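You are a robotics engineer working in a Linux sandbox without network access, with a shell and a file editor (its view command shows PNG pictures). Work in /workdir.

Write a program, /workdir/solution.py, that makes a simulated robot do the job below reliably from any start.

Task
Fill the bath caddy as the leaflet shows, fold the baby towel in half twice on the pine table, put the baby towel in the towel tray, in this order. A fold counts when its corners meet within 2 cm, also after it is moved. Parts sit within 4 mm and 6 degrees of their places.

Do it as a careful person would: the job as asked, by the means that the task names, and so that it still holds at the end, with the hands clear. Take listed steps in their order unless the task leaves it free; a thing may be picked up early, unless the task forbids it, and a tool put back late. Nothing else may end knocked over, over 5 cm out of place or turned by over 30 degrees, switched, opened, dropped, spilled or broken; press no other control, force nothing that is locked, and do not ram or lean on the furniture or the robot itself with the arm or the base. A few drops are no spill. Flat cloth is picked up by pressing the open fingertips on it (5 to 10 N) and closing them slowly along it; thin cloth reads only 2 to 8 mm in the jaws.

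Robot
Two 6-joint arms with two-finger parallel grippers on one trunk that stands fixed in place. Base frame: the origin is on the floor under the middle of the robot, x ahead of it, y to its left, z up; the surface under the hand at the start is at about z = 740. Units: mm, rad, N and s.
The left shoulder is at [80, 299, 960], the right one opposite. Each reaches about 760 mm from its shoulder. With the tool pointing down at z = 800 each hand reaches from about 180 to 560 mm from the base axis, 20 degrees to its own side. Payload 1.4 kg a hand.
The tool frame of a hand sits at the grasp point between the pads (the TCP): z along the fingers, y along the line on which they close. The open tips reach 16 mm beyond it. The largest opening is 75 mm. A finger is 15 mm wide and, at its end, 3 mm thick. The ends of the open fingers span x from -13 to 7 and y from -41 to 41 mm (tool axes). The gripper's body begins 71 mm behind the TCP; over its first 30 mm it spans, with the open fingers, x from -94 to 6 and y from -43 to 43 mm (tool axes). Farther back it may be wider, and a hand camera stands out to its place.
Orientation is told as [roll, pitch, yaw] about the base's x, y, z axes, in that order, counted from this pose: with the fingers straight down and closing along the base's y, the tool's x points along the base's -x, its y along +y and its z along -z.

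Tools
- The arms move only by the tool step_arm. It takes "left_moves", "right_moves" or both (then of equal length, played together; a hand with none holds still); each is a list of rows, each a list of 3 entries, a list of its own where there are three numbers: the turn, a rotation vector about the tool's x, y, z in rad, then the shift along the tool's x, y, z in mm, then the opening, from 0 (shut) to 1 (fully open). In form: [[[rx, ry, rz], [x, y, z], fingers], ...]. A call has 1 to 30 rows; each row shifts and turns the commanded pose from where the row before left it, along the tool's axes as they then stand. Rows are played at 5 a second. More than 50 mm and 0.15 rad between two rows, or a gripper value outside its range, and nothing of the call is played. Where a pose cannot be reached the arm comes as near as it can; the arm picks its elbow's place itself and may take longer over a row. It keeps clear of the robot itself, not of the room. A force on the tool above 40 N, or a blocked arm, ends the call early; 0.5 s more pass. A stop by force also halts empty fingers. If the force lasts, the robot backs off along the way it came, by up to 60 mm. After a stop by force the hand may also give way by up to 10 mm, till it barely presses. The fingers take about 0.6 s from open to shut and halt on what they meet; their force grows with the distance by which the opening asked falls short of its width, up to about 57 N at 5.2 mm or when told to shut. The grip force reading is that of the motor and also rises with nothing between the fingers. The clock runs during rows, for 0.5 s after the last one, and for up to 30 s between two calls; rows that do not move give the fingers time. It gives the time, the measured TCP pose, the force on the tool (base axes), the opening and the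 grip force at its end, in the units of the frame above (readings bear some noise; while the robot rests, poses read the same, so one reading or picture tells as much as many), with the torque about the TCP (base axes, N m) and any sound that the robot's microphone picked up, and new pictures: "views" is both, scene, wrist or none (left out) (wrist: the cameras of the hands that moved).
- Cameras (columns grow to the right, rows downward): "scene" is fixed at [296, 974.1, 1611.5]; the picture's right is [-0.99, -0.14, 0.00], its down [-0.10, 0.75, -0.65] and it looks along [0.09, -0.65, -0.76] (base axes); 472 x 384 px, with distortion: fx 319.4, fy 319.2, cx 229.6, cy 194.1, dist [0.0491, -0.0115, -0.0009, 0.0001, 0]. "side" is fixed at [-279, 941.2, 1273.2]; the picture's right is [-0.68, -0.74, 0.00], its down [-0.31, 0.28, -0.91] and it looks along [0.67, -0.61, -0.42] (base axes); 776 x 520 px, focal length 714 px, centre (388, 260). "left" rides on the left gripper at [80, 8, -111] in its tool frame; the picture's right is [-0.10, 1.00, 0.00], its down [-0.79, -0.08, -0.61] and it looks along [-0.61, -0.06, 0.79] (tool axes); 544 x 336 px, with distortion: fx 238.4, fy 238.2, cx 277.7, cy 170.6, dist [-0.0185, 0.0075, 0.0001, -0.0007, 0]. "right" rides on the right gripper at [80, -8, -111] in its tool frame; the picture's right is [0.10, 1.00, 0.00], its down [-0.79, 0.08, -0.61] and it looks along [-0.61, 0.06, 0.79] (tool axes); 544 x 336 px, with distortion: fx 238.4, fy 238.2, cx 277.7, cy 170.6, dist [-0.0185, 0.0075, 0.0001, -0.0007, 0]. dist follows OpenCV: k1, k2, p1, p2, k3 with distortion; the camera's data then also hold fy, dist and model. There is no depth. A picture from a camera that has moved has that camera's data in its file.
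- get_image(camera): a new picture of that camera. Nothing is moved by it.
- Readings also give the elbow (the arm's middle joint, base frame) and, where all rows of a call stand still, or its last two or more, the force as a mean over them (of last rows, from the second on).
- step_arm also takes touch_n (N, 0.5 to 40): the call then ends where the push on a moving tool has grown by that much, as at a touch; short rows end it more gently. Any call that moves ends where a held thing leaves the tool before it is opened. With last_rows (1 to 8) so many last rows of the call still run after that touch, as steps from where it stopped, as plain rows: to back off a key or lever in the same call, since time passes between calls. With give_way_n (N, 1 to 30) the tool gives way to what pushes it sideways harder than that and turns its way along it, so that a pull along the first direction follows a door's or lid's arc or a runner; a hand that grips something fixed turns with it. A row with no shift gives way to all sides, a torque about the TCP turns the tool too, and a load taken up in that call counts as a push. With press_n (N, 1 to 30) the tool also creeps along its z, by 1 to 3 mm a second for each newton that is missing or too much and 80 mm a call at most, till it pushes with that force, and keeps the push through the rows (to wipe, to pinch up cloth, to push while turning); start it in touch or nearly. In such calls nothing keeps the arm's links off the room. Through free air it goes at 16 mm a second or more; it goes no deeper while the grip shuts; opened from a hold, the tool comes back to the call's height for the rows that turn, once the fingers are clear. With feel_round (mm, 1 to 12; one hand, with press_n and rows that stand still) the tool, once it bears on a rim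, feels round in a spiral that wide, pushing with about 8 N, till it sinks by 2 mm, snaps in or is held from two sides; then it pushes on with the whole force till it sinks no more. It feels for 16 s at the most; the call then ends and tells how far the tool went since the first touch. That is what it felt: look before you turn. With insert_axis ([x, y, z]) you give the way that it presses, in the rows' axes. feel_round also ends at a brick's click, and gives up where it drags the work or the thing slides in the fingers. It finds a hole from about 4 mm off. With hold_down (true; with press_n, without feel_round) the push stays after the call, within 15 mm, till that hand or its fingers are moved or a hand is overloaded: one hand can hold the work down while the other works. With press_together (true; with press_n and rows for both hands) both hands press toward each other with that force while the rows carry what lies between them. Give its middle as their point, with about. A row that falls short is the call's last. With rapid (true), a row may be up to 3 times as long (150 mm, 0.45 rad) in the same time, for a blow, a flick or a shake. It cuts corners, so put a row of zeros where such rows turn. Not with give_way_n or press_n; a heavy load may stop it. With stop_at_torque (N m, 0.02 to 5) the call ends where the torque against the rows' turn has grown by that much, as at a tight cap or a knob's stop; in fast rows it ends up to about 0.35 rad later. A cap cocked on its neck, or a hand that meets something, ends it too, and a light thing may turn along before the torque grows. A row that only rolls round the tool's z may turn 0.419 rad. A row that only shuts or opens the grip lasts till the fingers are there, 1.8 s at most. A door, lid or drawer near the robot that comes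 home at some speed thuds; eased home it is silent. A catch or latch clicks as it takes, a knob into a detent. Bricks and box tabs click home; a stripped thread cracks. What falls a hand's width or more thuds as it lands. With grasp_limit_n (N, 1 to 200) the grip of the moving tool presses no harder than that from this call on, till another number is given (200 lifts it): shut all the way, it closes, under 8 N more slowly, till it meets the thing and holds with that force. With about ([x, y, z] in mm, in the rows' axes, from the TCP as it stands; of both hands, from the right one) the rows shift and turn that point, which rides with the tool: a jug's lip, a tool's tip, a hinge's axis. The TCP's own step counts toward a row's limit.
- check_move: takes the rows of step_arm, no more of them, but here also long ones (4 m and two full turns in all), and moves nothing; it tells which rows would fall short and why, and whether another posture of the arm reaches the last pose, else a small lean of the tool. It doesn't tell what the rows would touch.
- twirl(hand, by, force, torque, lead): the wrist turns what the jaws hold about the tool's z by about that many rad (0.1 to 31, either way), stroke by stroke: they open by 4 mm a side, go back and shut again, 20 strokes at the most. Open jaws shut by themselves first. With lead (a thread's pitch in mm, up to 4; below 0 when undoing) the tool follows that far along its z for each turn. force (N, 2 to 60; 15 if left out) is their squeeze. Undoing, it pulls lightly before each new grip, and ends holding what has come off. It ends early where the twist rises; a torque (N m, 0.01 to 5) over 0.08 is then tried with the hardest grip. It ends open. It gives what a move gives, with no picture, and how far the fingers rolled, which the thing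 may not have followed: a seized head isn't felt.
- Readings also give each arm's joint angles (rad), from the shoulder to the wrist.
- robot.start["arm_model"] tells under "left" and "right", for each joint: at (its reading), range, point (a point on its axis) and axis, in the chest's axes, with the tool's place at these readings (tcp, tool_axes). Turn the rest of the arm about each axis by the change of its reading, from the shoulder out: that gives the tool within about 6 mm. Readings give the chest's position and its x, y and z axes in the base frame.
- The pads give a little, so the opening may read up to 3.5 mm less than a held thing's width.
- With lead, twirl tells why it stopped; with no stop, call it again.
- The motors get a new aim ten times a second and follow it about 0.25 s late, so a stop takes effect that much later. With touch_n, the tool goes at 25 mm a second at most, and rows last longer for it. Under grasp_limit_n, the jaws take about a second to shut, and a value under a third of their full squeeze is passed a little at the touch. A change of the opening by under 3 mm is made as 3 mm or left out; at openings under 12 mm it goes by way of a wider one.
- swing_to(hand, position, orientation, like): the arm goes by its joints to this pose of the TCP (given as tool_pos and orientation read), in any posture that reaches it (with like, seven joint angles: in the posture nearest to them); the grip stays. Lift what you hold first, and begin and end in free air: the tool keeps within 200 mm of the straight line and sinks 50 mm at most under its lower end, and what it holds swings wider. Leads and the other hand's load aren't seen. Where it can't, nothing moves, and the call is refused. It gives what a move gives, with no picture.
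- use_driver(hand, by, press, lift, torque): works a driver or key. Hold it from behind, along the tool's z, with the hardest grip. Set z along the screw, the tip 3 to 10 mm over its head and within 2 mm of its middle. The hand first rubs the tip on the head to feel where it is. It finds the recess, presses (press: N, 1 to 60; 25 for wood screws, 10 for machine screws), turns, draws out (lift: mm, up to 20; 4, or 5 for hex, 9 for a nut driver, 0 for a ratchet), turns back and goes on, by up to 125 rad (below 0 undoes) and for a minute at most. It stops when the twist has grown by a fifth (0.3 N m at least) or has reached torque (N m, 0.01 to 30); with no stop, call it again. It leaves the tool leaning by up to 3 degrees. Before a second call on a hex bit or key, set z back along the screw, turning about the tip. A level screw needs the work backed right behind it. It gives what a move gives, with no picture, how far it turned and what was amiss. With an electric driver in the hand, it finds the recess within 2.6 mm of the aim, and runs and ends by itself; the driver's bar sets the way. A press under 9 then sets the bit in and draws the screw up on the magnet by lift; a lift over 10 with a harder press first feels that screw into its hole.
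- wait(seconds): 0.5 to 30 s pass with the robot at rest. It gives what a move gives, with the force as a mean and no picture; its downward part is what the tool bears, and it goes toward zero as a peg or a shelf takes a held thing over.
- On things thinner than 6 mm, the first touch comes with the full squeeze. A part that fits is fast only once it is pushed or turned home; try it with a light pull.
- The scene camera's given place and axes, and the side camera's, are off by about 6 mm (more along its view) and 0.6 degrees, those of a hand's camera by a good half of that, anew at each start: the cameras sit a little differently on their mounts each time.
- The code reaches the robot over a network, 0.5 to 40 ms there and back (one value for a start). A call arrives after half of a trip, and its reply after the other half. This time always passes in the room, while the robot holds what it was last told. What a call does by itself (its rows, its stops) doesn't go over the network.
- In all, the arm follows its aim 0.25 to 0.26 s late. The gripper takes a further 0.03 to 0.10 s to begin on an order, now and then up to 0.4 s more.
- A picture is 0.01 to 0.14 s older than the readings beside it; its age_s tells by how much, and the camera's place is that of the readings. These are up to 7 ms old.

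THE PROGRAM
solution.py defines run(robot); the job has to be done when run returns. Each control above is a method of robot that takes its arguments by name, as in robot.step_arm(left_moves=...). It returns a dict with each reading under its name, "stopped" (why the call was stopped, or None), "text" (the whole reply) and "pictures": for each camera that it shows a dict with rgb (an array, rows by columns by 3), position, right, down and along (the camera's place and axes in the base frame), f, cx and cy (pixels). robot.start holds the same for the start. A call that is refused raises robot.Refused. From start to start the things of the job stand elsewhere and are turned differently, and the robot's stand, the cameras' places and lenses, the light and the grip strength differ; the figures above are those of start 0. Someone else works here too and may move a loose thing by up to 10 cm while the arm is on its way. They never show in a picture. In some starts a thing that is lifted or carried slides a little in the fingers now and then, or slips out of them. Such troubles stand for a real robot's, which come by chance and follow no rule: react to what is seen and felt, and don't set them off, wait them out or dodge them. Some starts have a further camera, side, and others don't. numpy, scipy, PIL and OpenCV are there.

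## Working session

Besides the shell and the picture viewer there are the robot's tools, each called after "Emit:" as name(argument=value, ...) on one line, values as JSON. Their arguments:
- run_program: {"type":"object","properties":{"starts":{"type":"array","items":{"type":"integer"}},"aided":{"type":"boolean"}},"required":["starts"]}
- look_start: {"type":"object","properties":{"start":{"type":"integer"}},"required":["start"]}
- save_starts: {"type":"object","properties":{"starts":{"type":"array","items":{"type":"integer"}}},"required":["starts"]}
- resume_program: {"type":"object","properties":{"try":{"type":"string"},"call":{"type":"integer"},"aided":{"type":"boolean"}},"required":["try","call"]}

Start 0 reads:
t: 0.0
left_tool_pos: [279.2, 285.2, 986.2]
left_orientation: [0.019, -0.012, -0.005]
left_force: [-0.6, 0.6, -0.1]
left_ft_torque: [0.03, -0.04, 0.02]
left_gripper_width: 75.0
left_finger_force: 0.1
left_joint angles: [0.07, -0.042, 0.0, 1.84, 1.333, 1.59, 0.063]
left_elbow: [69.0, 299.1, 1223.9]
right_tool_pos: [272.5, 1.7, 966.9]
right_orientation: [0.009, -0.016, 0.023]
right_force: [-0.5, 0.2, 0.7]
right_ft_torque: [0.03, 0.0, 0.02]
right_gripper_width: 75.0
right_finger_force: 0.0
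right_joint angles: [0.871, 0.475, 0.0, 1.283, 1.367, 1.576, 0.848]
right_elbow: [150.9, -192.0, 1195.0]
chest position: [-0.0, 0.1, 960.1]
chest axes: [[1.0, 0.0, 0.0], [0.0, 1.0, 0.0], [0.0, 0.0, 1.0]]
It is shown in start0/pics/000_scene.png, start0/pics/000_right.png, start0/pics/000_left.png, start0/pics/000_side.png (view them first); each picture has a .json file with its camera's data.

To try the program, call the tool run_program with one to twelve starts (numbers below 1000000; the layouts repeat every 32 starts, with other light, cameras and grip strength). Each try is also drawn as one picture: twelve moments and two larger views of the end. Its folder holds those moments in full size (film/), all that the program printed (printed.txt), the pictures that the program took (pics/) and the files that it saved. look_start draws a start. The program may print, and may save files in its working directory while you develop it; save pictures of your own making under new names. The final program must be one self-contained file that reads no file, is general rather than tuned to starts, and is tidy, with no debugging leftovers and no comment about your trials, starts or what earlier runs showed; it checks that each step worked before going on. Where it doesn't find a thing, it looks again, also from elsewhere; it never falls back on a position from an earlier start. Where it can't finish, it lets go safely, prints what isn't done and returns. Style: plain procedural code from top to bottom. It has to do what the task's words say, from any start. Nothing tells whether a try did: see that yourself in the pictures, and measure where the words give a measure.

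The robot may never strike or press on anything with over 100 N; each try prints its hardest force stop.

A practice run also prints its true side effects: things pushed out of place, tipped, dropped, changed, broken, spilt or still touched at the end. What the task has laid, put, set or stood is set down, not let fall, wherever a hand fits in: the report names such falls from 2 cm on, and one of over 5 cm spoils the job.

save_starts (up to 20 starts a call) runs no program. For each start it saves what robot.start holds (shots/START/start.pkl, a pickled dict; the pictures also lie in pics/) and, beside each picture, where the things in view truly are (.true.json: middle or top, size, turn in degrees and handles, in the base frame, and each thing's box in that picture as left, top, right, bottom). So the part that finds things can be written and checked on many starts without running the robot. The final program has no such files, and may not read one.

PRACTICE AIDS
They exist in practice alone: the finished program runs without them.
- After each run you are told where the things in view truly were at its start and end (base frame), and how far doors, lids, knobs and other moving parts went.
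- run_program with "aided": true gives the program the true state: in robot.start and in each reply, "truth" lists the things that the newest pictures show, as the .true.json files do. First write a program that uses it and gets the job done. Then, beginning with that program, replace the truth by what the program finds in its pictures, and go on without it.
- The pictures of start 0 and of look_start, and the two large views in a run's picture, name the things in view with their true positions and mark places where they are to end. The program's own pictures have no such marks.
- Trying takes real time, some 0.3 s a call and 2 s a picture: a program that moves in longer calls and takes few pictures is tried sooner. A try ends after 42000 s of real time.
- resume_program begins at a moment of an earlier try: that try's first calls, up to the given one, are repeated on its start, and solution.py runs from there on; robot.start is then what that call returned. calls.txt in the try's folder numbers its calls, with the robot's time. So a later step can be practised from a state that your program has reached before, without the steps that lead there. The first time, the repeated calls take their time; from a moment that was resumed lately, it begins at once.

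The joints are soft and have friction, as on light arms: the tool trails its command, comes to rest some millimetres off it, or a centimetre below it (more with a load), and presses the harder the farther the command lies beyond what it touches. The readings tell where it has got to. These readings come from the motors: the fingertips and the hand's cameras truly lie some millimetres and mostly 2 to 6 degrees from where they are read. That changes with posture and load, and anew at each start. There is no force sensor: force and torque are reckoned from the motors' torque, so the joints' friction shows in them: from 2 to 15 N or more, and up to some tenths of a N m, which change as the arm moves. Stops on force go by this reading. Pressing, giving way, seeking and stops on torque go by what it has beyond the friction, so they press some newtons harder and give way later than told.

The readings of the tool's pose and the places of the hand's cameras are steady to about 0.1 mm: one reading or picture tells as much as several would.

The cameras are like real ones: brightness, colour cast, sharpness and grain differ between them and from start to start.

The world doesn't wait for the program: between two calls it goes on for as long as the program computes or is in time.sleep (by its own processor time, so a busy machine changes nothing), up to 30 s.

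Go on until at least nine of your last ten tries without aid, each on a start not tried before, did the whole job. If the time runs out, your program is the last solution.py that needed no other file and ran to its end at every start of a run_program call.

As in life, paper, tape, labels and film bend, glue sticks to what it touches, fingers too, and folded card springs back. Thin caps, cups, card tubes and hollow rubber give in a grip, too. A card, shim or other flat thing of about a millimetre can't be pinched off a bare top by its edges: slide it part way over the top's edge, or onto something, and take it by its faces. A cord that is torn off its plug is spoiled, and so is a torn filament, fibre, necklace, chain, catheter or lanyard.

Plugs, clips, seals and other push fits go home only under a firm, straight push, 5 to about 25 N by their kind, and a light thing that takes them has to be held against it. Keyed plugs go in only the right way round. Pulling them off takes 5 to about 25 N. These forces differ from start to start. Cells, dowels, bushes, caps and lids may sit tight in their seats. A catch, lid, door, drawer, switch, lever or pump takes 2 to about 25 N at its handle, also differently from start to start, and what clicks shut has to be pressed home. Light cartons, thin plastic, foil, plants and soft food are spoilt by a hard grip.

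```bash
cd /workdir; ls -laR . | head -50; cat start0/pics/*.json; nproc; free -g; python3 -V
```

```text
.:
total 16
drwxr-xr-x  4 agent agent 4096 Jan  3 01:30 .
drwxr-xr-x 22 root  root  4096 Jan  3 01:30 ..
drwxr-xr-x  2 agent agent 4096 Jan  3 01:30 pics
drwxr-xr-x  3 agent agent 4096 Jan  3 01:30 start0

./pics:
total 8
drwxr-xr-x 2 agent agent 4096 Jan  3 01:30 .
drwxr-xr-x 4 agent agent 4096 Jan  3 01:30 ..

./start0:
total 12
drwxr-xr-x 3 agent agent 4096 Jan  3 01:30 .
drwxr-xr-x 4 agent agent 4096 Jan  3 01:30 ..
drwxr-xr-x 2 agent agent 4096 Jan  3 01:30 pics

./start0/pics:
total 1556
drwxr-xr-x 2 agent agent   4096 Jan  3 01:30 .
drwxr-xr-x 3 agent agent   4096 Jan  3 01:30 ..
-rw-r--r-- 1 agent agent    273 Jan  1  1970 000_left.json
-rw-r--r-- 1 agent agent 293633 Jan  1  1970 000_left.png
-rw-r--r-- 1 agent agent    273 Jan  1  1970 000_right.json
-rw-r--r-- 1 agent agent 279835 Jan  1  1970 000_right.png
-rw-r--r-- 1 agent agent    276 Jan  1  1970 000_scene.json
-rw-r--r-- 1 agent agent 316108 Jan  1  1970 000_scene.png
-rw-r--r-- 1 agent agent    198 Jan  1  1970 000_side.json
-rw-r--r-- 1 agent agent 670318 Jan  1  1970 000_side.png
{"position": [197.7, 291.9, 1096.4], "right": [0.1035, 0.9945, 0.0199], "down": [0.779, -0.0934, 0.62], "along": [0.6184, -0.0487, -0.7843], "f": 238.4, "cx": 277.7, "cy": 170.6, "fy": 238.2, "dist": [-0.0185, 0.0075, 0.0001, -0.0007, 0], "model": "radial", "age_s": 0.022}{"position": [191.3, -9.8, 1075.6], "right": [-0.1203, 0.9927, 0.0079], "down": [0.7755, 0.089, 0.6251], "along": [0.6198, 0.0814, -0.7805], "f": 238.4, "cx": 277.7, "cy": 170.6, "fy": 238.2, "dist": [-0.0185, 0.0075, 0.0001, -0.0007, 0], "model": "radial", "age_s": 0.055}{"position": [296.0, 974.1, 1611.5], "right": [-0.9907, -0.1358, 0.0], "down": [-0.1027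, 0.7496, -0.6539], "along": [0.0888, -0.6478, -0.7566], "f": 319.4, "cx": 229.6, "cy": 194.1, "fy": 319.2, "dist": [0.0491, -0.0115, -0.0009, 0.0001, 0], "model": "radial", "age_s": 0.045}{"position": [-279.0, 941.2, 1273.2], "right": [-0.6761, -0.7368, 0.0], "down": [-0.3075, 0.2822, -0.9087], "along": [0.6696, -0.6144, -0.4174], "f": 714.3, "cx": 388.0, "cy": 260.0, "age_s": 0.037}2
               total        used        free      shared  buff/cache   available
Mem:               3           0           3           0           0           3
Swap:              0           0           0
Python 3.13.15
```

View /workdir/start0/pics/000_scene.png

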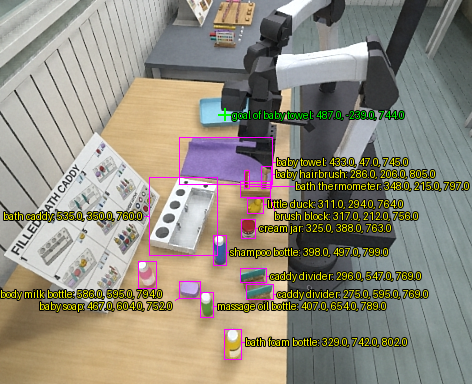

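View /workdir/start0/pics/000_side.png

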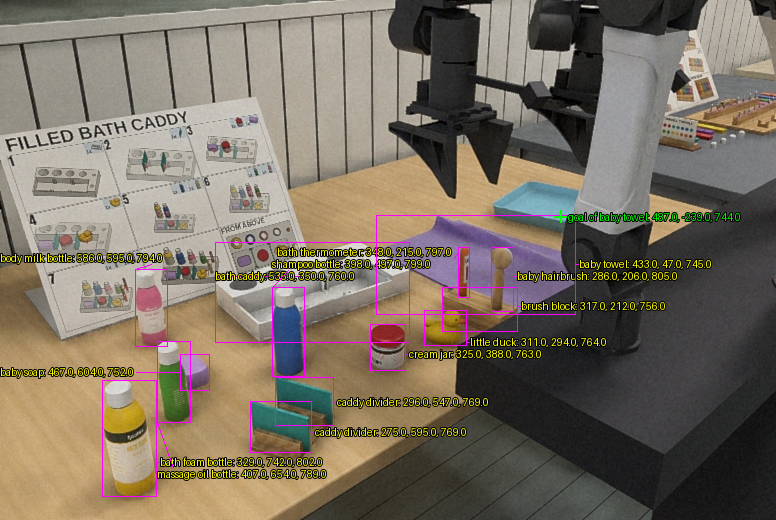

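View /workdir/start0/pics/000_left.png

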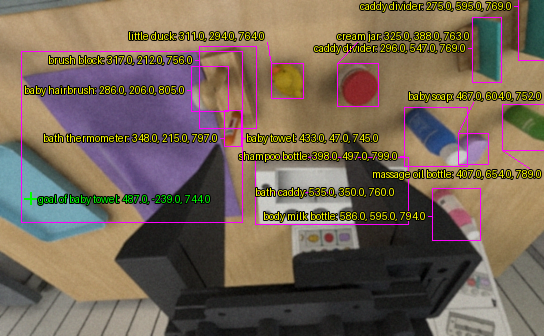

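View /workdir/start0/pics/000_right.png

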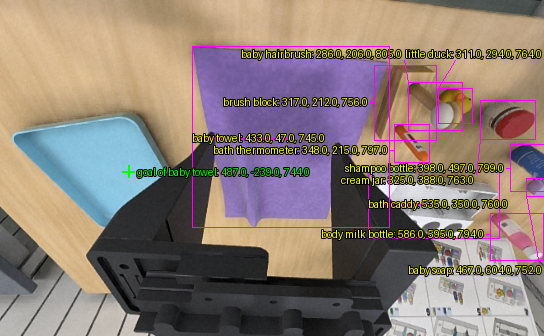

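Emit:
save_starts(starts=[0,1,2,3,4,5,6,7,8,9,10,11,12,13,14,15,16,17,18,19])

```text
shots/0: start.pkl, pics/000_scene.true.json, pics/000_right.true.json, pics/000_left.true.json, pics/000_side.true.json
shots/1: start.pkl, pics/000_scene.true.json, pics/000_right.true.json, pics/000_left.true.json, pics/000_side.true.json
shots/2: start.pkl, pics/000_scene.true.json, pics/000_right.true.json, pics/000_left.true.json, pics/000_side.true.json
shots/3: start.pkl, pics/000_scene.true.json, pics/000_right.true.json, pics/000_left.true.json, pics/000_side.true.json
shots/4: start.pkl, pics/000_scene.true.json, pics/000_right.true.json, pics/000_left.true.json, pics/000_side.true.json
shots/5: start.pkl, pics/000_scene.true.json, pics/000_right.true.json, pics/000_left.true.json, pics/000_side.true.json
shots/6: start.pkl, pics/000_scene.true.json, pics/000_right.true.json, pics/000_left.true.json, pics/000_side.true.json
shots/7: start.pkl, pics/000_scene.true.json, pics/000_right.true.json, pics/000_left.true.json, pics/000_side.true.json
shots/8: start.pkl, pics/000_scene.true.json, pics/000_right.true.json, pics/000_left.true.json, pics/000_side.true.json
shots/9: start.pkl, pics/000_scene.true.json, pics/000_right.true.json, pics/000_left.true.json, pics/000_side.true.json
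shots/10: start.pkl, pics/000_scene.true.json, pics/000_right.true.json, pics/000_left.true.json, pics/000_side.true.json
shots/11: start.pkl, pics/000_scene.true.json, pics/000_right.true.json, pics/000_left.true.json, pics/000_side.true.json
shots/12: start.pkl, pics/000_scene.true.json, pics/000_right.true.json, pics/000_left.true.json, pics/000_side.true.json
shots/13: start.pkl, pics/000_scene.true.json, pics/000_right.true.json, pics/000_left.true.json, pics/000_side.true.json
shots/14: start.pkl, pics/000_scene.true.json, pics/000_right.true.json, pics/000_left.true.json, pics/000_side.true.json
shots/15: start.pkl, pics/000_scene.true.json, pics/000_right.true.json, pics/000_left.true.json, pics/000_side.true.json
shots/16: start.pkl, pics/000_scene.true.json, pics/000_right.true.json, pics/000_left.true.json, pics/000_side.true.json
shots/17: start.pkl, pics/000_scene.true.json, pics/000_right.true.json, pics/000_left.true.json, pics/000_side.true.json
shots/18: start.pkl, pics/000_scene.true.json, pics/000_right.true.json, pics/000_left.true.json, pics/000_side.true.json
shots/19: start.pkl, pics/000_scene.true.json, pics/000_right.true.json, pics/000_left.true.json, pics/000_side.true.json
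```

Emit:
save_starts(starts=[20,21,22,23,24,25,26,27,28,29,30,31,32,33,34,35,36,37,38,39])

```text
shots/20: start.pkl, pics/000_scene.true.json, pics/000_right.true.json, pics/000_left.true.json, pics/000_side.true.json
shots/21: start.pkl, pics/000_scene.true.json, pics/000_right.true.json, pics/000_left.true.json, pics/000_side.true.json
shots/22: start.pkl, pics/000_scene.true.json, pics/000_right.true.json, pics/000_left.true.json, pics/000_side.true.json
shots/23: start.pkl, pics/000_scene.true.json, pics/000_right.true.json, pics/000_left.true.json, pics/000_side.true.json
shots/24: start.pkl, pics/000_scene.true.json, pics/000_right.true.json, pics/000_left.true.json, pics/000_side.true.json
shots/25: start.pkl, pics/000_scene.true.json, pics/000_right.true.json, pics/000_left.true.json, pics/000_side.true.json
shots/26: start.pkl, pics/000_scene.true.json, pics/000_right.true.json, pics/000_left.true.json, pics/000_side.true.json
shots/27: start.pkl, pics/000_scene.true.json, pics/000_right.true.json, pics/000_left.true.json, pics/000_side.true.json
shots/28: start.pkl, pics/000_scene.true.json, pics/000_right.true.json, pics/000_left.true.json, pics/000_side.true.json
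shots/29: start.pkl, pics/000_scene.true.json, pics/000_right.true.json, pics/000_left.true.json, pics/000_side.true.json
shots/30: start.pkl, pics/000_scene.true.json, pics/000_right.true.json, pics/000_left.true.json, pics/000_side.true.json
shots/31: start.pkl, pics/000_scene.true.json, pics/000_right.true.json, pics/000_left.true.json, pics/000_side.true.json
shots/32: start.pkl, pics/000_scene.true.json, pics/000_right.true.json, pics/000_left.true.json, pics/000_side.true.json
shots/33: start.pkl, pics/000_scene.true.json, pics/000_right.true.json, pics/000_left.true.json, pics/000_side.true.json
shots/34: start.pkl, pics/000_scene.true.json, pics/000_right.true.json, pics/000_left.true.json, pics/000_side.true.json
shots/35: start.pkl, pics/000_scene.true.json, pics/000_right.true.json, pics/000_left.true.json, pics/000_side.true.json
shots/36: start.pkl, pics/000_scene.true.json, pics/000_right.true.json, pics/000_left.true.json, pics/000_side.true.json
shots/37: start.pkl, pics/000_scene.true.json, pics/000_right.true.json, pics/000_left.true.json, pics/000_side.true.json
shots/38: start.pkl, pics/000_scene.true.json, pics/000_right.true.json, pics/000_left.true.json, pics/000_side.true.json
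shots/39: start.pkl, pics/000_scene.true.json, pics/000_right.true.json, pics/000_left.true.json, pics/000_side.true.json
```

```bash
cd /workdir; ls shots/0 shots/0/pics; cat shots/0/pics/000_scene.true.json; python3 -c "
import pickle
s=pickle.load(open('shots/0/start.pkl','rb'))
for k,v in s.items():
    if k=='pictures':
        for c,p in v.items(): print(c,{a:(b if a!='rgb' else b.shape) for a,b in p.items()})
    else: print(k,':',v)
"; pip list 2>/dev/null
```

```text
shots/0:
pics
start.pkl

shots/0/pics:
000_left.json
000_left.png
000_left.true.json
000_right.json
000_right.png
000_right.true.json
000_scene.json
000_scene.png
000_scene.true.json
000_side.json
000_side.png
000_side.true.json
{"time_s": 0.0, "things": [{"name": "bath caddy", "centre": [535.0, 350.0, 760.0], "size": [266.0, 142.0, 40.0], "yaw": -96.0, "tilt": 0, "foot_top_z": [740.0, 780.0], "box": [149, 177, 217, 255]}, {"name": "bath foam bottle", "centre": [329.0, 742.0, 802.0], "size": [40.0, 40.0, 125.0], "yaw": -82.0, "tilt": 0, "foot_top_z": [740.0, 865.0], "box": [224, 329, 241, 359]}, {"name": "shampoo bottle", "centre": [398.0, 497.0, 799.0], "size": [37.0, 37.0, 118.0], "yaw": 45.0, "tilt": 0, "foot_top_z": [740.0, 858.0], "box": [213, 235, 226, 265]}, {"name": "body milk bottle", "centre": [586.0, 595.0, 794.0], "size": [34.0, 34.0, 108.0], "yaw": -105.0, "tilt": 0, "foot_top_z": [740.0, 848.0], "box": [138, 261, 156, 288]}, {"name": "massage oil bottle", "centre": [407.0, 654.0, 789.0], "size": [30.0, 30.0, 98.0], "yaw": -15.0, "tilt": 0, "foot_top_z": [740.0, 838.0], "box": [200, 292, 213, 317]}, {"name": "caddy divider", "centre": [275.0, 595.0, 769.0], "size": [4.0, 74.0, 46.0], "yaw": -67.0, "tilt": 0, "foot_top_z": [746.0, 792.0], "box": [246, 284, 273, 299]}, {"name": "caddy divider",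 "centre": [296.0, 547.0, 769.0], "size": [4.0, 74.0, 46.0], "yaw": -67.0, "tilt": 0, "foot_top_z": [746.0, 792.0], "box": [240, 268, 266, 282]}, {"name": "baby soap", "centre": [467.0, 604.0, 752.0], "size": [52.0, 36.0, 24.0], "yaw": -3.0, "tilt": 0, "foot_top_z": [740.0, 764.0], "box": [179, 281, 200, 298]}, {"name": "cream jar", "centre": [325.0, 388.0, 763.0], "size": [46.0, 46.0, 47.0], "yaw": 55.0, "tilt": 0, "foot_top_z": [740.0, 787.0], "box": [241, 219, 255, 238]}, {"name": "little duck", "centre": [311.0, 294.0, 764.0], "size": [51.0, 38.0, 49.0], "yaw": -144.0, "tilt": 0, "foot_top_z": [740.0, 789.0], "box": [247, 198, 263, 213]}, {"name": "baby hairbrush", "centre": [286.0, 206.0, 805.0], "size": [20.0, 28.0, 120.0], "yaw": -85.0, "tilt": 0, "foot_top_z": [745.0, 865.0], "box": [261, 166, 271, 188]}, {"name": "bath thermometer", "centre": [348.0, 215.0, 797.0], "size": [13.0, 13.0, 104.0], "yaw": -85.0, "tilt": 0, "foot_top_z": [745.0, 849.0], "box": [244, 170, 249, 188]}, {"name": "baby towel", "centre": [433.0, 47.0, 745.0], "corners": [[602.0, 167.0, 743.0], [263.0, 175.0, 743.0], [266.0, -84.0, 743.0], [602.0, -59.0, 743.0]], "top_z": 770.0, "own_corners": [[263.0, 175.0, 743.0], [266.0, -84.0, 743.0], [602.0, -59.0, 743.0], [602.0, 167.0, 743.0]], "lies_open": 0.95, "box": [179, 137, 272, 184]}, {"name": "pine table", "top": [595.0, 200.0, 740.0], "size": [1380.0, 780.0], "yaw": -90.0}, {"name": "towel tray", "top": [487.0, -239.0, 744.0], "size": [176.0, 216.0], "yaw": -77.0}, {"name": "brush block", "centre": [317.0, 212.0, 756.0], "size": [44.0, 104.0, 32.0], "yaw": -85.0, "tilt": 0, "foot_top_z": [740.0, 772.0], "box": [240, 181, 270, 197]}]}stopped : None
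text : t: 0.0
left_tool_pos: [279.2, 285.2, 986.2]
left_orientation: [0.019, -0.012, -0.005]
left_force: [-0.6, 0.6, -0.1]
left_ft_torque: [0.03, -0.04, 0.02]
left_gripper_width: 75.0
left_finger_force: 0.1
left_joint angles: [0.07, -0.042, 0.0, 1.84, 1.333, 1.59, 0.063]
left_elbow: [69.0, 299.1, 1223.9]
right_tool_pos: [272.5, 1.7, 966.9]
right_orientation: [0.009, -0.016, 0.023]
right_force: [-0.5, 0.2, 0.7]
right_ft_torque: [0.03, 0.0, 0.02]
right_gripper_width: 75.0
right_finger_force: 0.0
right_joint angles: [0.871, 0.475, 0.0, 1.283, 1.367, 1.576, 0.848]
right_elbow: [150.9, -192.0, 1195.0]
chest position: [-0.0, 0.1, 960.1]
chest axes: [[1.0, 0.0, 0.0], [0.0, 1.0, 0.0], [0.0, 0.0, 1.0]]
t : 0.0
left_tool_pos : [279.2, 285.2, 986.2]
left_orientation : [0.019, -0.012, -0.005]
left_force : [-0.6, 0.6, -0.1]
left_ft_torque : [0.03, -0.04, 0.02]
left_gripper_width : 75.0
left_finger_force : 0.1
left_joint angles : [0.07, -0.042, 0.0, 1.84, 1.333, 1.59, 0.063]
left_elbow : [69.0, 299.1, 1223.9]
right_tool_pos : [272.5, 1.7, 966.9]
right_orientation : [0.009, -0.016, 0.023]
right_force : [-0.5, 0.2, 0.7]
right_ft_torque : [0.03, 0.0, 0.02]
right_gripper_width : 75.0
right_finger_force : 0.0
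right_joint angles : [0.871, 0.475, 0.0, 1.283, 1.367, 1.576, 0.848]
right_elbow : [150.9, -192.0, 1195.0]
chest position : [-0.0, 0.1, 960.1]
chest axes : [[1.0, 0.0, 0.0], [0.0, 1.0, 0.0], [0.0, 0.0, 1.0]]
scene {'position': array([ 296. ,  974.1, 1611.5]), 'right': array([-0.9907, -0.1358,  0.    ]), 'down': array([-0.1027,  0.7496, -0.6539]), 'along': array([ 0.0888, -0.6478, -0.7566]), 'f': 319.4, 'cx': 229.6, 'cy': 194.1, 'fy': 319.2, 'dist': array([ 0.0491, -0.0115, -0.0009,  0.0001,  0.    ]), 'model': 'radial', 'age_s': 0.045, 'rgb': (384, 472, 3)}
right {'position': array([ 191.3,   -9.8, 1075.6]), 'right': array([-0.1203,  0.9927,  0.0079]), 'down': array([0.7755, 0.089 , 0.6251]), 'along': array([ 0.6198,  0.0814, -0.7805]), 'f': 238.4, 'cx': 277.7, 'cy': 170.6, 'fy': 238.2, 'dist': array([-0.0185,  0.0075,  0.0001, -0.0007,  0.    ]), 'model': 'radial', 'age_s': 0.055, 'rgb': (336, 544, 3)}
left {'position': array([ 197.7,  291.9, 1096.4]), 'right': array([0.1035, 0.9945, 0.0199]), 'down': array([ 0.779 , -0.0934,  0.62  ]), 'along': array([ 0.6184, -0.0487, -0.7843]), 'f': 238.4, 'cx': 277.7, 'cy': 170.6, 'fy': 238.2, 'dist': array([-0.0185,  0.0075,  0.0001, -0.0007,  0.    ]), 'model': 'radial', 'age_s': 0.022, 'rgb': (336, 544, 3)}
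side {'position': array([-279. ,  941.2, 1273.2]), 'right': array([-0.6761, -0.7368,  0.    ]), 'down': array([-0.3075,  0.2822, -0.9087]), 'along': array([ 0.6696, -0.6144, -0.4174]), 'f': 714.3, 'cx': 388.0, 'cy': 260.0, 'age_s': 0.037, 'rgb': (520, 776, 3)}
arm_model : {'left': {'at': [0.06946, -0.04206, 0.0, 1.8394, 1.33396, 1.58982, 0.06353], 'range': [[-2.58309, 3.01942], [-1.53589, 2.05949], [0.0, 0.0], [0.03491, 3.05433], [-1.53589, 1.53589], [0.03491, 3.10669], [-2.05949, 2.05949]], 'point': [[60.0, 300.0, -40.9], [79.9, 298.6, 0.0], [79.9, 298.6, 0.0], [68.9, 299.4, 263.8], [320.5, 281.8, 267.2], [360.6, 279.1, 193.6], [321.6, 282.5, 157.9]], 'axis': [[0.0, 0.0, -1.0], [0.0695, 0.9976, 0.0], [0.0, 0.0, 0.0], [0.0695, 0.9976, 0.0], [0.0695, 0.9976, 0.0], [0.9975, -0.0695, 0.0102], [-0.0115, -0.0183, 0.9998]], 'slides': [False, False, False, False, False, False, False], 'tcp': [279.2, 285.1, 26.4], 'tool_axes': [[-0.9999, 0.006, -0.0114], [0.0058, 0.9998, 0.0183], [0.0115, 0.0183, -0.9998]]}, 'right': {'at': [0.8704, 0.47543, 0.0, 1.28317, 1.36607, 1.57638, 0.84753], 'range': [[-2.58309, 3.01942], [-1.53589, 2.05949], [0.0, 0.0], [0.03491, 3.05433], [-1.53589, 1.53589], [0.03491, 3.10669], [-2.05949, 2.05949]], 'point': [[60.0, -300.0, -40.9], [72.9, -284.7, 0.0], [72.9, -284.7, 0.0], [150.7, -192.3, 234.7], [313.1, 0.3, 247.9], [339.4, 31.4, 174.6], [314.5, 1.6, 138.7]], 'axis': [[0.0, 0.0, 1.0], [-0.7646, 0.6445, 0.0], [0.0, 0.0, 0.0], [-0.7646, 0.6445, 0.0], [-0.7646, 0.6445, 0.0], [-0.6444, -0.7645, -0.017], [0.0152, 0.0094, -0.9998]], 'slides': [False, False, False, False, False, False, False], 'tcp': [272.5, 1.8, 7.0], 'tool_axes': [[-0.9996, -0.0227, -0.0154], [-0.0229, 0.9997, 0.0091], [0.0152, 0.0094, -0.9998]]}}
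```

```bash
cd /workdir; python3 -c "
import cv2, scipy, numpy; print(cv2.__version__, scipy.__version__, numpy.__version__)
"; python3 -c "import matplotlib" ; which gcc g++ cc; mkdir -p tmp; cat > tmp/mont.py <<'E'
import cv2,sys,numpy as np
def mont(ims,cols,w=None):
    if w is None: w=max(i.shape[1] for i in ims)
    ims=[cv2.resize(i,(w,int(i.shape[0]*w/i.shape[1])),interpolation=cv2.INTER_AREA if i.shape[1]>w else cv2.INTER_CUBIC) for i in ims]
    h=max(i.shape[0] for i in ims)
    rows=(len(ims)+cols-1)//cols
    o=np.zeros((rows*h,cols*w,3),np.uint8)
    for k,i in enumerate(ims): o[k//cols*h:k//cols*h+i.shape[0],k%cols*w:k%cols*w+w]=i
    return o
if __name__=='__main__':
    out,cols,w=sys.argv[1],int(sys.argv[2]),int(sys.argv[3])
    ims=[]
    for f in sys.argv[4:]:
        i=cv2.imread(f)
        i=cv2.resize(i,(w,int(i.shape[0]*w/i.shape[1])),interpolation=cv2.INTER_AREA if i.shape[1]>w else cv2.INTER_CUBIC)
        cv2.putText(i,'/'.join(f.split('/')[-3:]),(3,14),0,0.45,(0,0,255),1); ims.append(i)
    cv2.imwrite(out,mont(ims,cols,w))
E
python3 tmp/mont.py tmp/a.png 4 472 $(for i in 0 1 2 3 4 5 6 7 8 9 10 11; do echo shots/$i/pics/000_scene.png; done)
python3 - <<'E'
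import cv2
i=cv2.imread('/workdir/shots/0/pics/000_side.png')
cv2.imwrite('/workdir/tmp/b.png',cv2.resize(i[90:360,0:420],None,fx=4,fy=4,interpolation=cv2.INTER_CUBIC))
E
```

```text
4.12.0 1.16.1 2.3.5Traceback (most recent call last):
  File "<string>", line 1, in <module>
    import matplotlib
ModuleNotFoundError: No module named 'matplotlib'
which: no gcc in (/usr/local/sbin:/usr/local/bin:/usr/sbin:/usr/bin:/sbin:/bin)
which: no g++ in (/usr/local/sbin:/usr/local/bin:/usr/sbin:/usr/bin:/sbin:/bin)
which: no cc in (/usr/local/sbin:/usr/local/bin:/usr/sbin:/usr/bin:/sbin:/bin)
```

View /workdir/tmp/a.png

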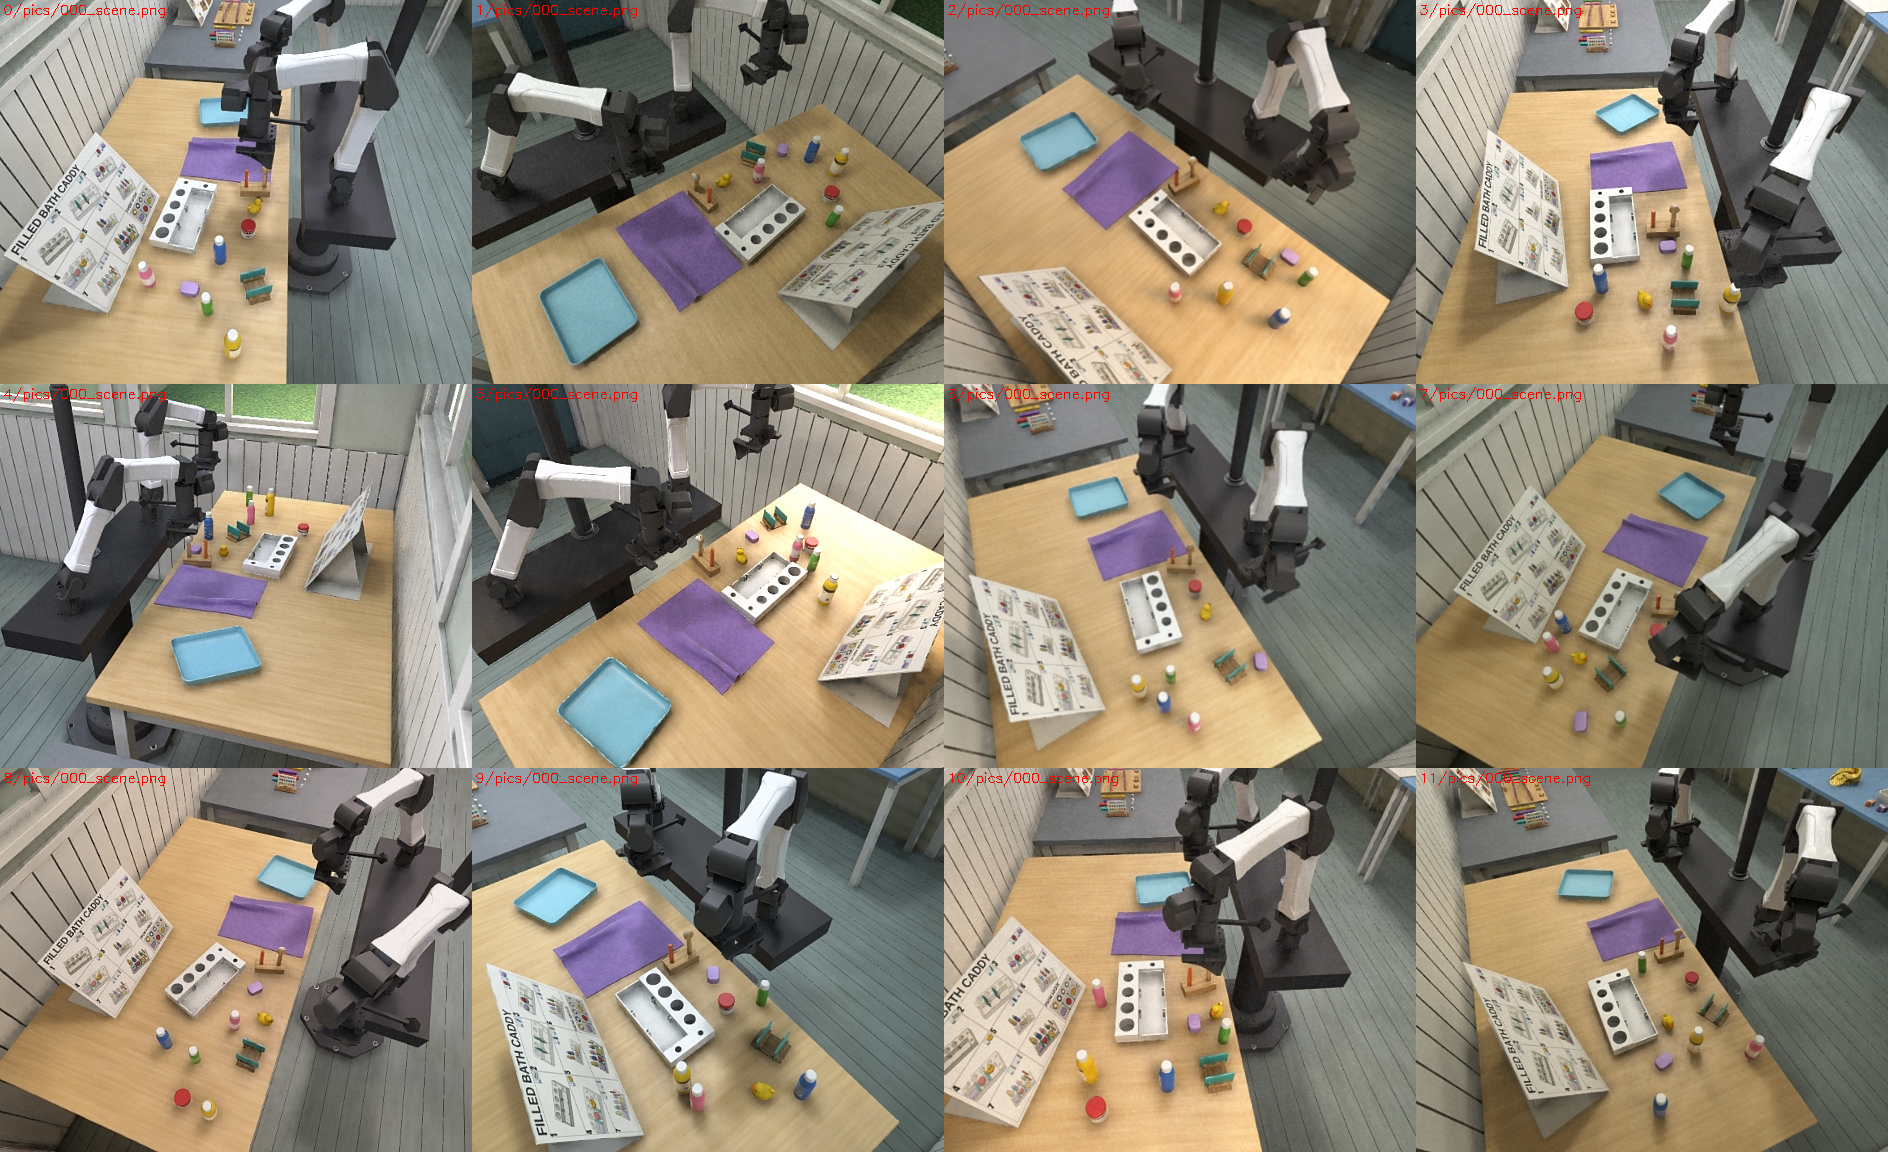

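View /workdir/tmp/b.png

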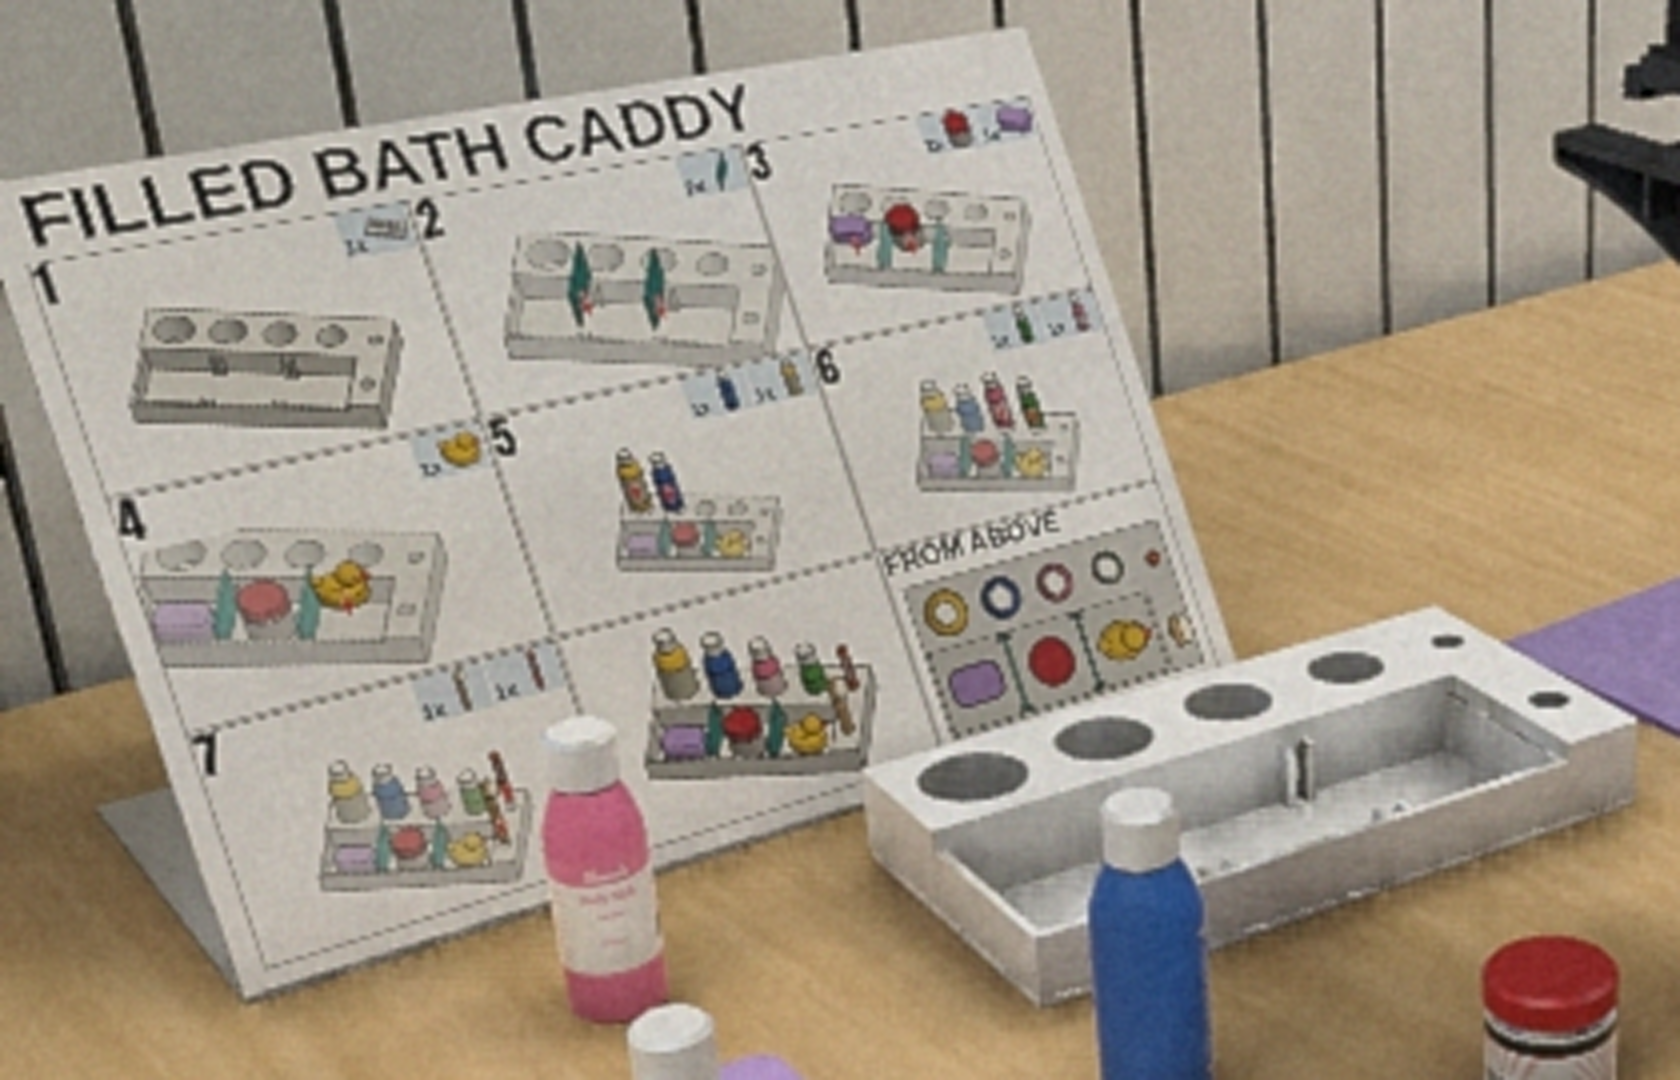

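```bash
cd /workdir; python3 - <<'E'
import json,glob,pickle,os
import numpy as np
for s in range(40):
    th={}
    for c in ['scene','side','left','right']:
        f=f'shots/{s}/pics/000_{c}.true.json'
        if os.path.exists(f):
            T=json.load(open(f))['things']
            for t in T:
                key=t['name']
                if key=='caddy divider': key+=str(t['centre'])
                th.setdefault(key,t)
    st=pickle.load(open(f'shots/{s}/start.pkl','rb'))
    def g(n):
        t=th.get(n)
        if t is None: return None
        return (*(int(v) for v in t.get('centre',t.get('top'))[:2]),int(t.get('yaw',0)))
    print(s,list(st['pictures']),'L',np.round(st['left_tool_pos']),'R',np.round(st['right_tool_pos']),'caddy',g('bath caddy'),'towel',g('baby towel'),'tray',g('towel tray'),'table',g('pine table'),th['pine table']['top'][2],'blk',g('brush block'))
    if s==0: sizes={k:v.get('size') for k,v in th.items()}
    for k,v in th.items():
        if k in sizes and sizes[k]!=v.get('size'): print('   size',k,v.get('size'))
        if k not in sizes and 'divider' not in k: print('   extra',v)
E
```

```text
0 ['scene', 'right', 'left', 'side'] L [279. 285. 986.] R [272.   2. 967.] caddy (535, 350, -96) towel (433, 47, 0) tray (487, -239, -77) table (595, 200, -90) 740.0 blk (317, 212, -85)
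1 ['scene', 'right', 'left', 'side'] L [ 171.  526. 1000.] R [269.  29. 967.] caddy (515, 324, -81) towel (442, 63, 0) tray (474, -237, -87) table (595, 200, -90) 740.0 blk None
   extra {'name': 'slotted block', 'centre': [278.0, 478.0, 750.0], 'size': [90.0, 60.0, 20.0], 'yaw': -57.0, 'tilt': 0, 'foot_top_z': [740.0, 760.0], 'box': [268, 147, 291, 168]}
2 ['scene', 'right', 'left', 'side'] L [177. 537. 965.] R [272.   1. 968.] caddy (464, 318, -92) towel (433, 31, 0) tray (483, -239, -100) table (595, 200, -90) 740.0 blk None
   extra {'name': 'slotted block', 'centre': [363.0, 571.0, 750.0], 'size': [90.0, 60.0, 20.0], 'yaw': -87.0, 'tilt': 0, 'foot_top_z': [740.0, 760.0], 'box': [297, 248, 334, 282]}
3 ['scene', 'right', 'left', 'side'] L [192. 516. 963.] R [273.  -8. 966.] caddy (525, 221, -88) towel (435, -43, 0) tray (447, -371, -53) table (595, 100, -90) 740.0 blk None
   extra {'name': 'slotted block', 'centre': [338.0, 479.0, 750.0], 'size': [90.0, 60.0, 20.0], 'yaw': -97.0, 'tilt': 0, 'foot_top_z': [740.0, 760.0], 'box': [256, 287, 280, 315]}
4 ['scene', 'right', 'left', 'side'] L [171. 527. 963.] R [271.   8. 969.] caddy (539, 335, -95) towel (388, 58, 0) tray (491, -267, -57) table (595, 200, -90) 740.0 blk (281, 215, -80)
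5 ['scene', 'right', 'left', 'side'] L [ 161.  538. 1018.] R [267.  33. 968.] caddy (469, 328, -89) towel (458, 71, 0) tray (469, -257, -80) table (595, 200, -90) 740.0 blk (266, 258, -96)
6 ['scene', 'right', 'left', 'side'] L [153. 532. 964.] R [269.  53. 968.] caddy (474, 358, 83) towel (410, 50, 0) tray (469, -255, -92) table (595, 200, -90) 740.0 blk (298, 232, -118)
7 ['scene', 'right', 'left', 'side'] L [154. 544. 966.] R [ 307. -302.  963.] caddy (459, 408, -90) towel (455, 97, 0) tray (418, -204, -110) table (595, 250, -90) 740.0 blk None
8 ['scene', 'right', 'left', 'side'] L [156. 537. 986.] R [268.  25. 969.] caddy (609, 425, -110) towel (490, 90, 0) tray (477, -176, -101) table (695, 250, -90) 740.0 blk None
   extra {'name': 'slotted block', 'centre': [376.0, 620.0, 750.0], 'size': [90.0, 60.0, 20.0], 'yaw': -93.0, 'tilt': 0, 'foot_top_z': [740.0, 760.0], 'box': [235, 271, 264, 305]}
9 ['scene', 'right', 'left', 'side'] L [ 277.  423. 1005.] R [269.  41. 968.] caddy (472, 343, 91) towel (441, 36, 0) tray (494, -277, -69) table (595, 200, -90) 740.0 blk (323, 219, -95)
10 ['scene', 'right', 'left', 'side'] L [308. 450. 965.] R [271.  21. 967.] caddy (509, 408, -90) towel (440, 95, 0) tray (416, -143, -85) table (645, 250, -90) 740.0 blk (334, 368, -74)
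11 ['scene', 'right', 'left', 'side'] L [ 176.  528. 1024.] R [269. -18. 995.] caddy (606, 350, -90) towel (428, 9, 0) tray (526, -322, -116) table (645, 150, -90) 740.0 blk None
   extra {'name': 'slotted block', 'centre': [333.0, 474.0, 750.0], 'size': [90.0, 60.0, 20.0], 'yaw': -61.0, 'tilt': 0, 'foot_top_z': [740.0, 760.0], 'box': [281, 230, 314, 260]}
12 ['scene', 'right', 'left', 'side'] L [158. 534. 963.] R [271.  22. 970.] caddy (484, 403, 88) towel (360, 100, 0) tray (343, -177, -110) table (545, 250, -90) 740.0 blk (247, 333, -121)
13 ['scene', 'right', 'left', 'side'] L [160. 532. 963.] R [269.   8. 989.] caddy (523, 329, -89) towel (425, 51, 0) tray (503, -244, -106) table (595, 200, -90) 740.0 blk None
   extra {'name': 'slotted block', 'centre': [394.0, 552.0, 750.0], 'size': [90.0, 60.0, 20.0], 'yaw': -114.0, 'tilt': 0, 'foot_top_z': [740.0, 760.0], 'box': [245, 123, 272, 137]}
14 ['scene', 'right', 'left', 'side'] L [153. 536. 964.] R [271.   8. 968.] caddy (459, 358, -90) towel (408, 41, 0) tray (365, -214, -97) table (595, 200, -90) 740.0 blk None
   extra {'name': 'slotted block', 'centre': [362.0, 636.0, 750.0], 'size': [90.0, 60.0, 20.0], 'yaw': -70.0, 'tilt': 0, 'foot_top_z': [740.0, 760.0], 'box': [272, 273, 308, 307]}
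15 ['scene', 'right', 'left', 'side'] L [ 261.  351. 1001.] R [269.  41. 968.] caddy (432, 366, 100) towel (360, 50, 0) tray (398, -196, -84) table (545, 200, -90) 740.0 blk (261, 231, -66)
16 ['scene', 'right', 'left', 'side'] L [236. 366. 965.] R [266.  38. 968.] caddy (459, 358, -90) towel (385, 44, 0) tray (419, -216, -92) table (595, 200, -90) 740.0 blk (282, 212, -97)
17 ['scene', 'right', 'left', 'side'] L [184. 532. 967.] R [267.  29. 968.] caddy (519, 284, 97) towel (410, 0, 0) tray (455, -301, -88) table (595, 150, -90) 740.0 blk (299, 194, -85)
18 ['scene', 'right', 'left', 'side'] L [ 153.  534. 1015.] R [267.  45. 970.] caddy (492, 425, -98) towel (384, 155, 0) tray (381, -110, -76) table (545, 300, -90) 740.0 blk None
19 ['scene', 'right', 'left', 'side'] L [ 286.  401. 1010.] R [272.  23. 967.] caddy (559, 358, -90) towel (575, 58, 0) tray (543, -216, -103) table (695, 200, -90) 740.0 blk (376, 244, -110)
20 ['scene', 'right', 'left', 'side'] L [ 224.  500. 1027.] R [266. -34. 988.] caddy (529, 210, -75) towel (475, -85, 0) tray (532, -398, -62) table (645, 50, -90) 740.0 blk None
   extra {'name': 'slotted block', 'centre': [337.0, 466.0, 750.0], 'size': [90.0, 60.0, 20.0], 'yaw': -91.0, 'tilt': 0, 'foot_top_z': [740.0, 760.0], 'box': [113, 139, 144, 162]}
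21 ['scene', 'right', 'left', 'side'] L [272. 349. 967.] R [271.  -8. 968.] caddy (409, 308, -90) towel (413, 6, 0) tray (383, -286, -119) table (545, 150, -90) 740.0 blk (236, 237, -111)
22 ['scene', 'right', 'left', 'side'] L [154. 541. 964.] R [268.  23. 969.] caddy (507, 388, 91) towel (444, 97, 0) tray (518, -165, -69) table (595, 250, -90) 740.0 blk None
   extra {'name': 'slotted block', 'centre': [297.0, 638.0, 750.0], 'size': [90.0, 60.0, 20.0], 'yaw': -83.0, 'tilt': 0, 'foot_top_z': [740.0, 760.0], 'box': [297, 223, 336, 256]}
23 ['scene', 'right', 'left', 'side'] L [210. 617. 966.] R [269.  26. 968.] caddy (455, 316, -90) towel (449, 55, 0) tray (462, -248, -109) table (595, 200, -90) 740.0 blk None
   extra {'name': 'slotted block', 'centre': [333.0, 593.0, 750.0], 'size': [90.0, 60.0, 20.0], 'yaw': -100.0, 'tilt': 0, 'foot_top_z': [740.0, 760.0], 'box': [255, 107, 271, 126]}
24 ['scene', 'right', 'left', 'side'] L [158. 551. 964.] R [268.  28. 968.] caddy (471, 389, -75) towel (420, 58, 0) tray (394, -265, -90) table (545, 200, -90) 740.0 blk None
   extra {'name': 'slotted block', 'centre': [329.0, 615.0, 750.0], 'size': [90.0, 60.0, 20.0], 'yaw': -102.0, 'tilt': 0, 'foot_top_z': [740.0, 760.0], 'box': [183, 93, 200, 111]}
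25 ['scene', 'right', 'left', 'side'] L [ 262.  365. 1032.] R [270.  31. 966.] caddy (460, 357, -90) towel (391, 52, 0) tray (354, -211, -96) table (595, 200, -90) 740.0 blk (294, 212, -88)
26 ['scene', 'right', 'left', 'side'] L [154. 538. 964.] R [ 307. -303.  962.] caddy (461, 380, -92) towel (421, 116, 0) tray (490, -232, -120) table (595, 250, -90) 740.0 blk None
27 ['scene', 'right', 'left', 'side'] L [163. 529. 964.] R [269.  43. 967.] caddy (460, 344, -90) towel (395, 70, 0) tray (480, -247, -78) table (595, 200, -90) 740.0 blk None
   extra {'name': 'slotted block', 'centre': [279.0, 567.0, 750.0], 'size': [90.0, 60.0, 20.0], 'yaw': -69.0, 'tilt': 0, 'foot_top_z': [740.0, 760.0], 'box': [256, 256, 295, 292]}
28 ['scene', 'right', 'left', 'side'] L [314. 300. 966.] R [270.  19. 968.] caddy (468, 341, -98) towel (475, -8, 0) tray (457, -313, -94) table (595, 150, -90) 740.0 blk (303, 210, -78)
29 ['scene', 'right', 'left', 'side'] L [308. 315. 966.] R [268.   3. 967.] caddy (452, 295, -88) towel (426, -8, 0) tray (485, -285, -117) table (595, 150, -90) 740.0 blk (286, 203, -81)
30 ['scene', 'right', 'left', 'side'] L [189. 534. 963.] R [271. -24. 968.] caddy (547, 278, -90) towel (480, 6, 0) tray (545, -323, -98) table (645, 150, -90) 740.0 blk None
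   extra {'name': 'slotted block', 'centre': [328.0, 472.0, 750.0], 'size': [90.0, 60.0, 20.0], 'yaw': -71.0, 'tilt': 0, 'foot_top_z': [740.0, 760.0], 'box': [248, 277, 279, 308]}
31 ['scene', 'right', 'left', 'side'] L [186. 633. 967.] R [268.  47. 967.] caddy (509, 408, -90) towel (475, 118, 0) tray (560, -205, -59) table (645, 250, -90) 740.0 blk None
   extra {'name': 'slotted block', 'centre': [430.0, 630.0, 750.0], 'size': [90.0, 60.0, 20.0], 'yaw': -120.0, 'tilt': 0, 'foot_top_z': [740.0, 760.0], 'box': [216, 107, 239, 122]}Traceback (most recent call last):
  File "<stdin>", line 18, in <module>
KeyError: 'pine table'
```

```bash
cd /workdir; python3 tmp/mont.py tmp/a.png 3 640 $(for i in 1 2 3 4 5 6 7 8 9 10 11 12; do echo shots/$i/pics/000_side.png; done)
```

```text
(no output)
```

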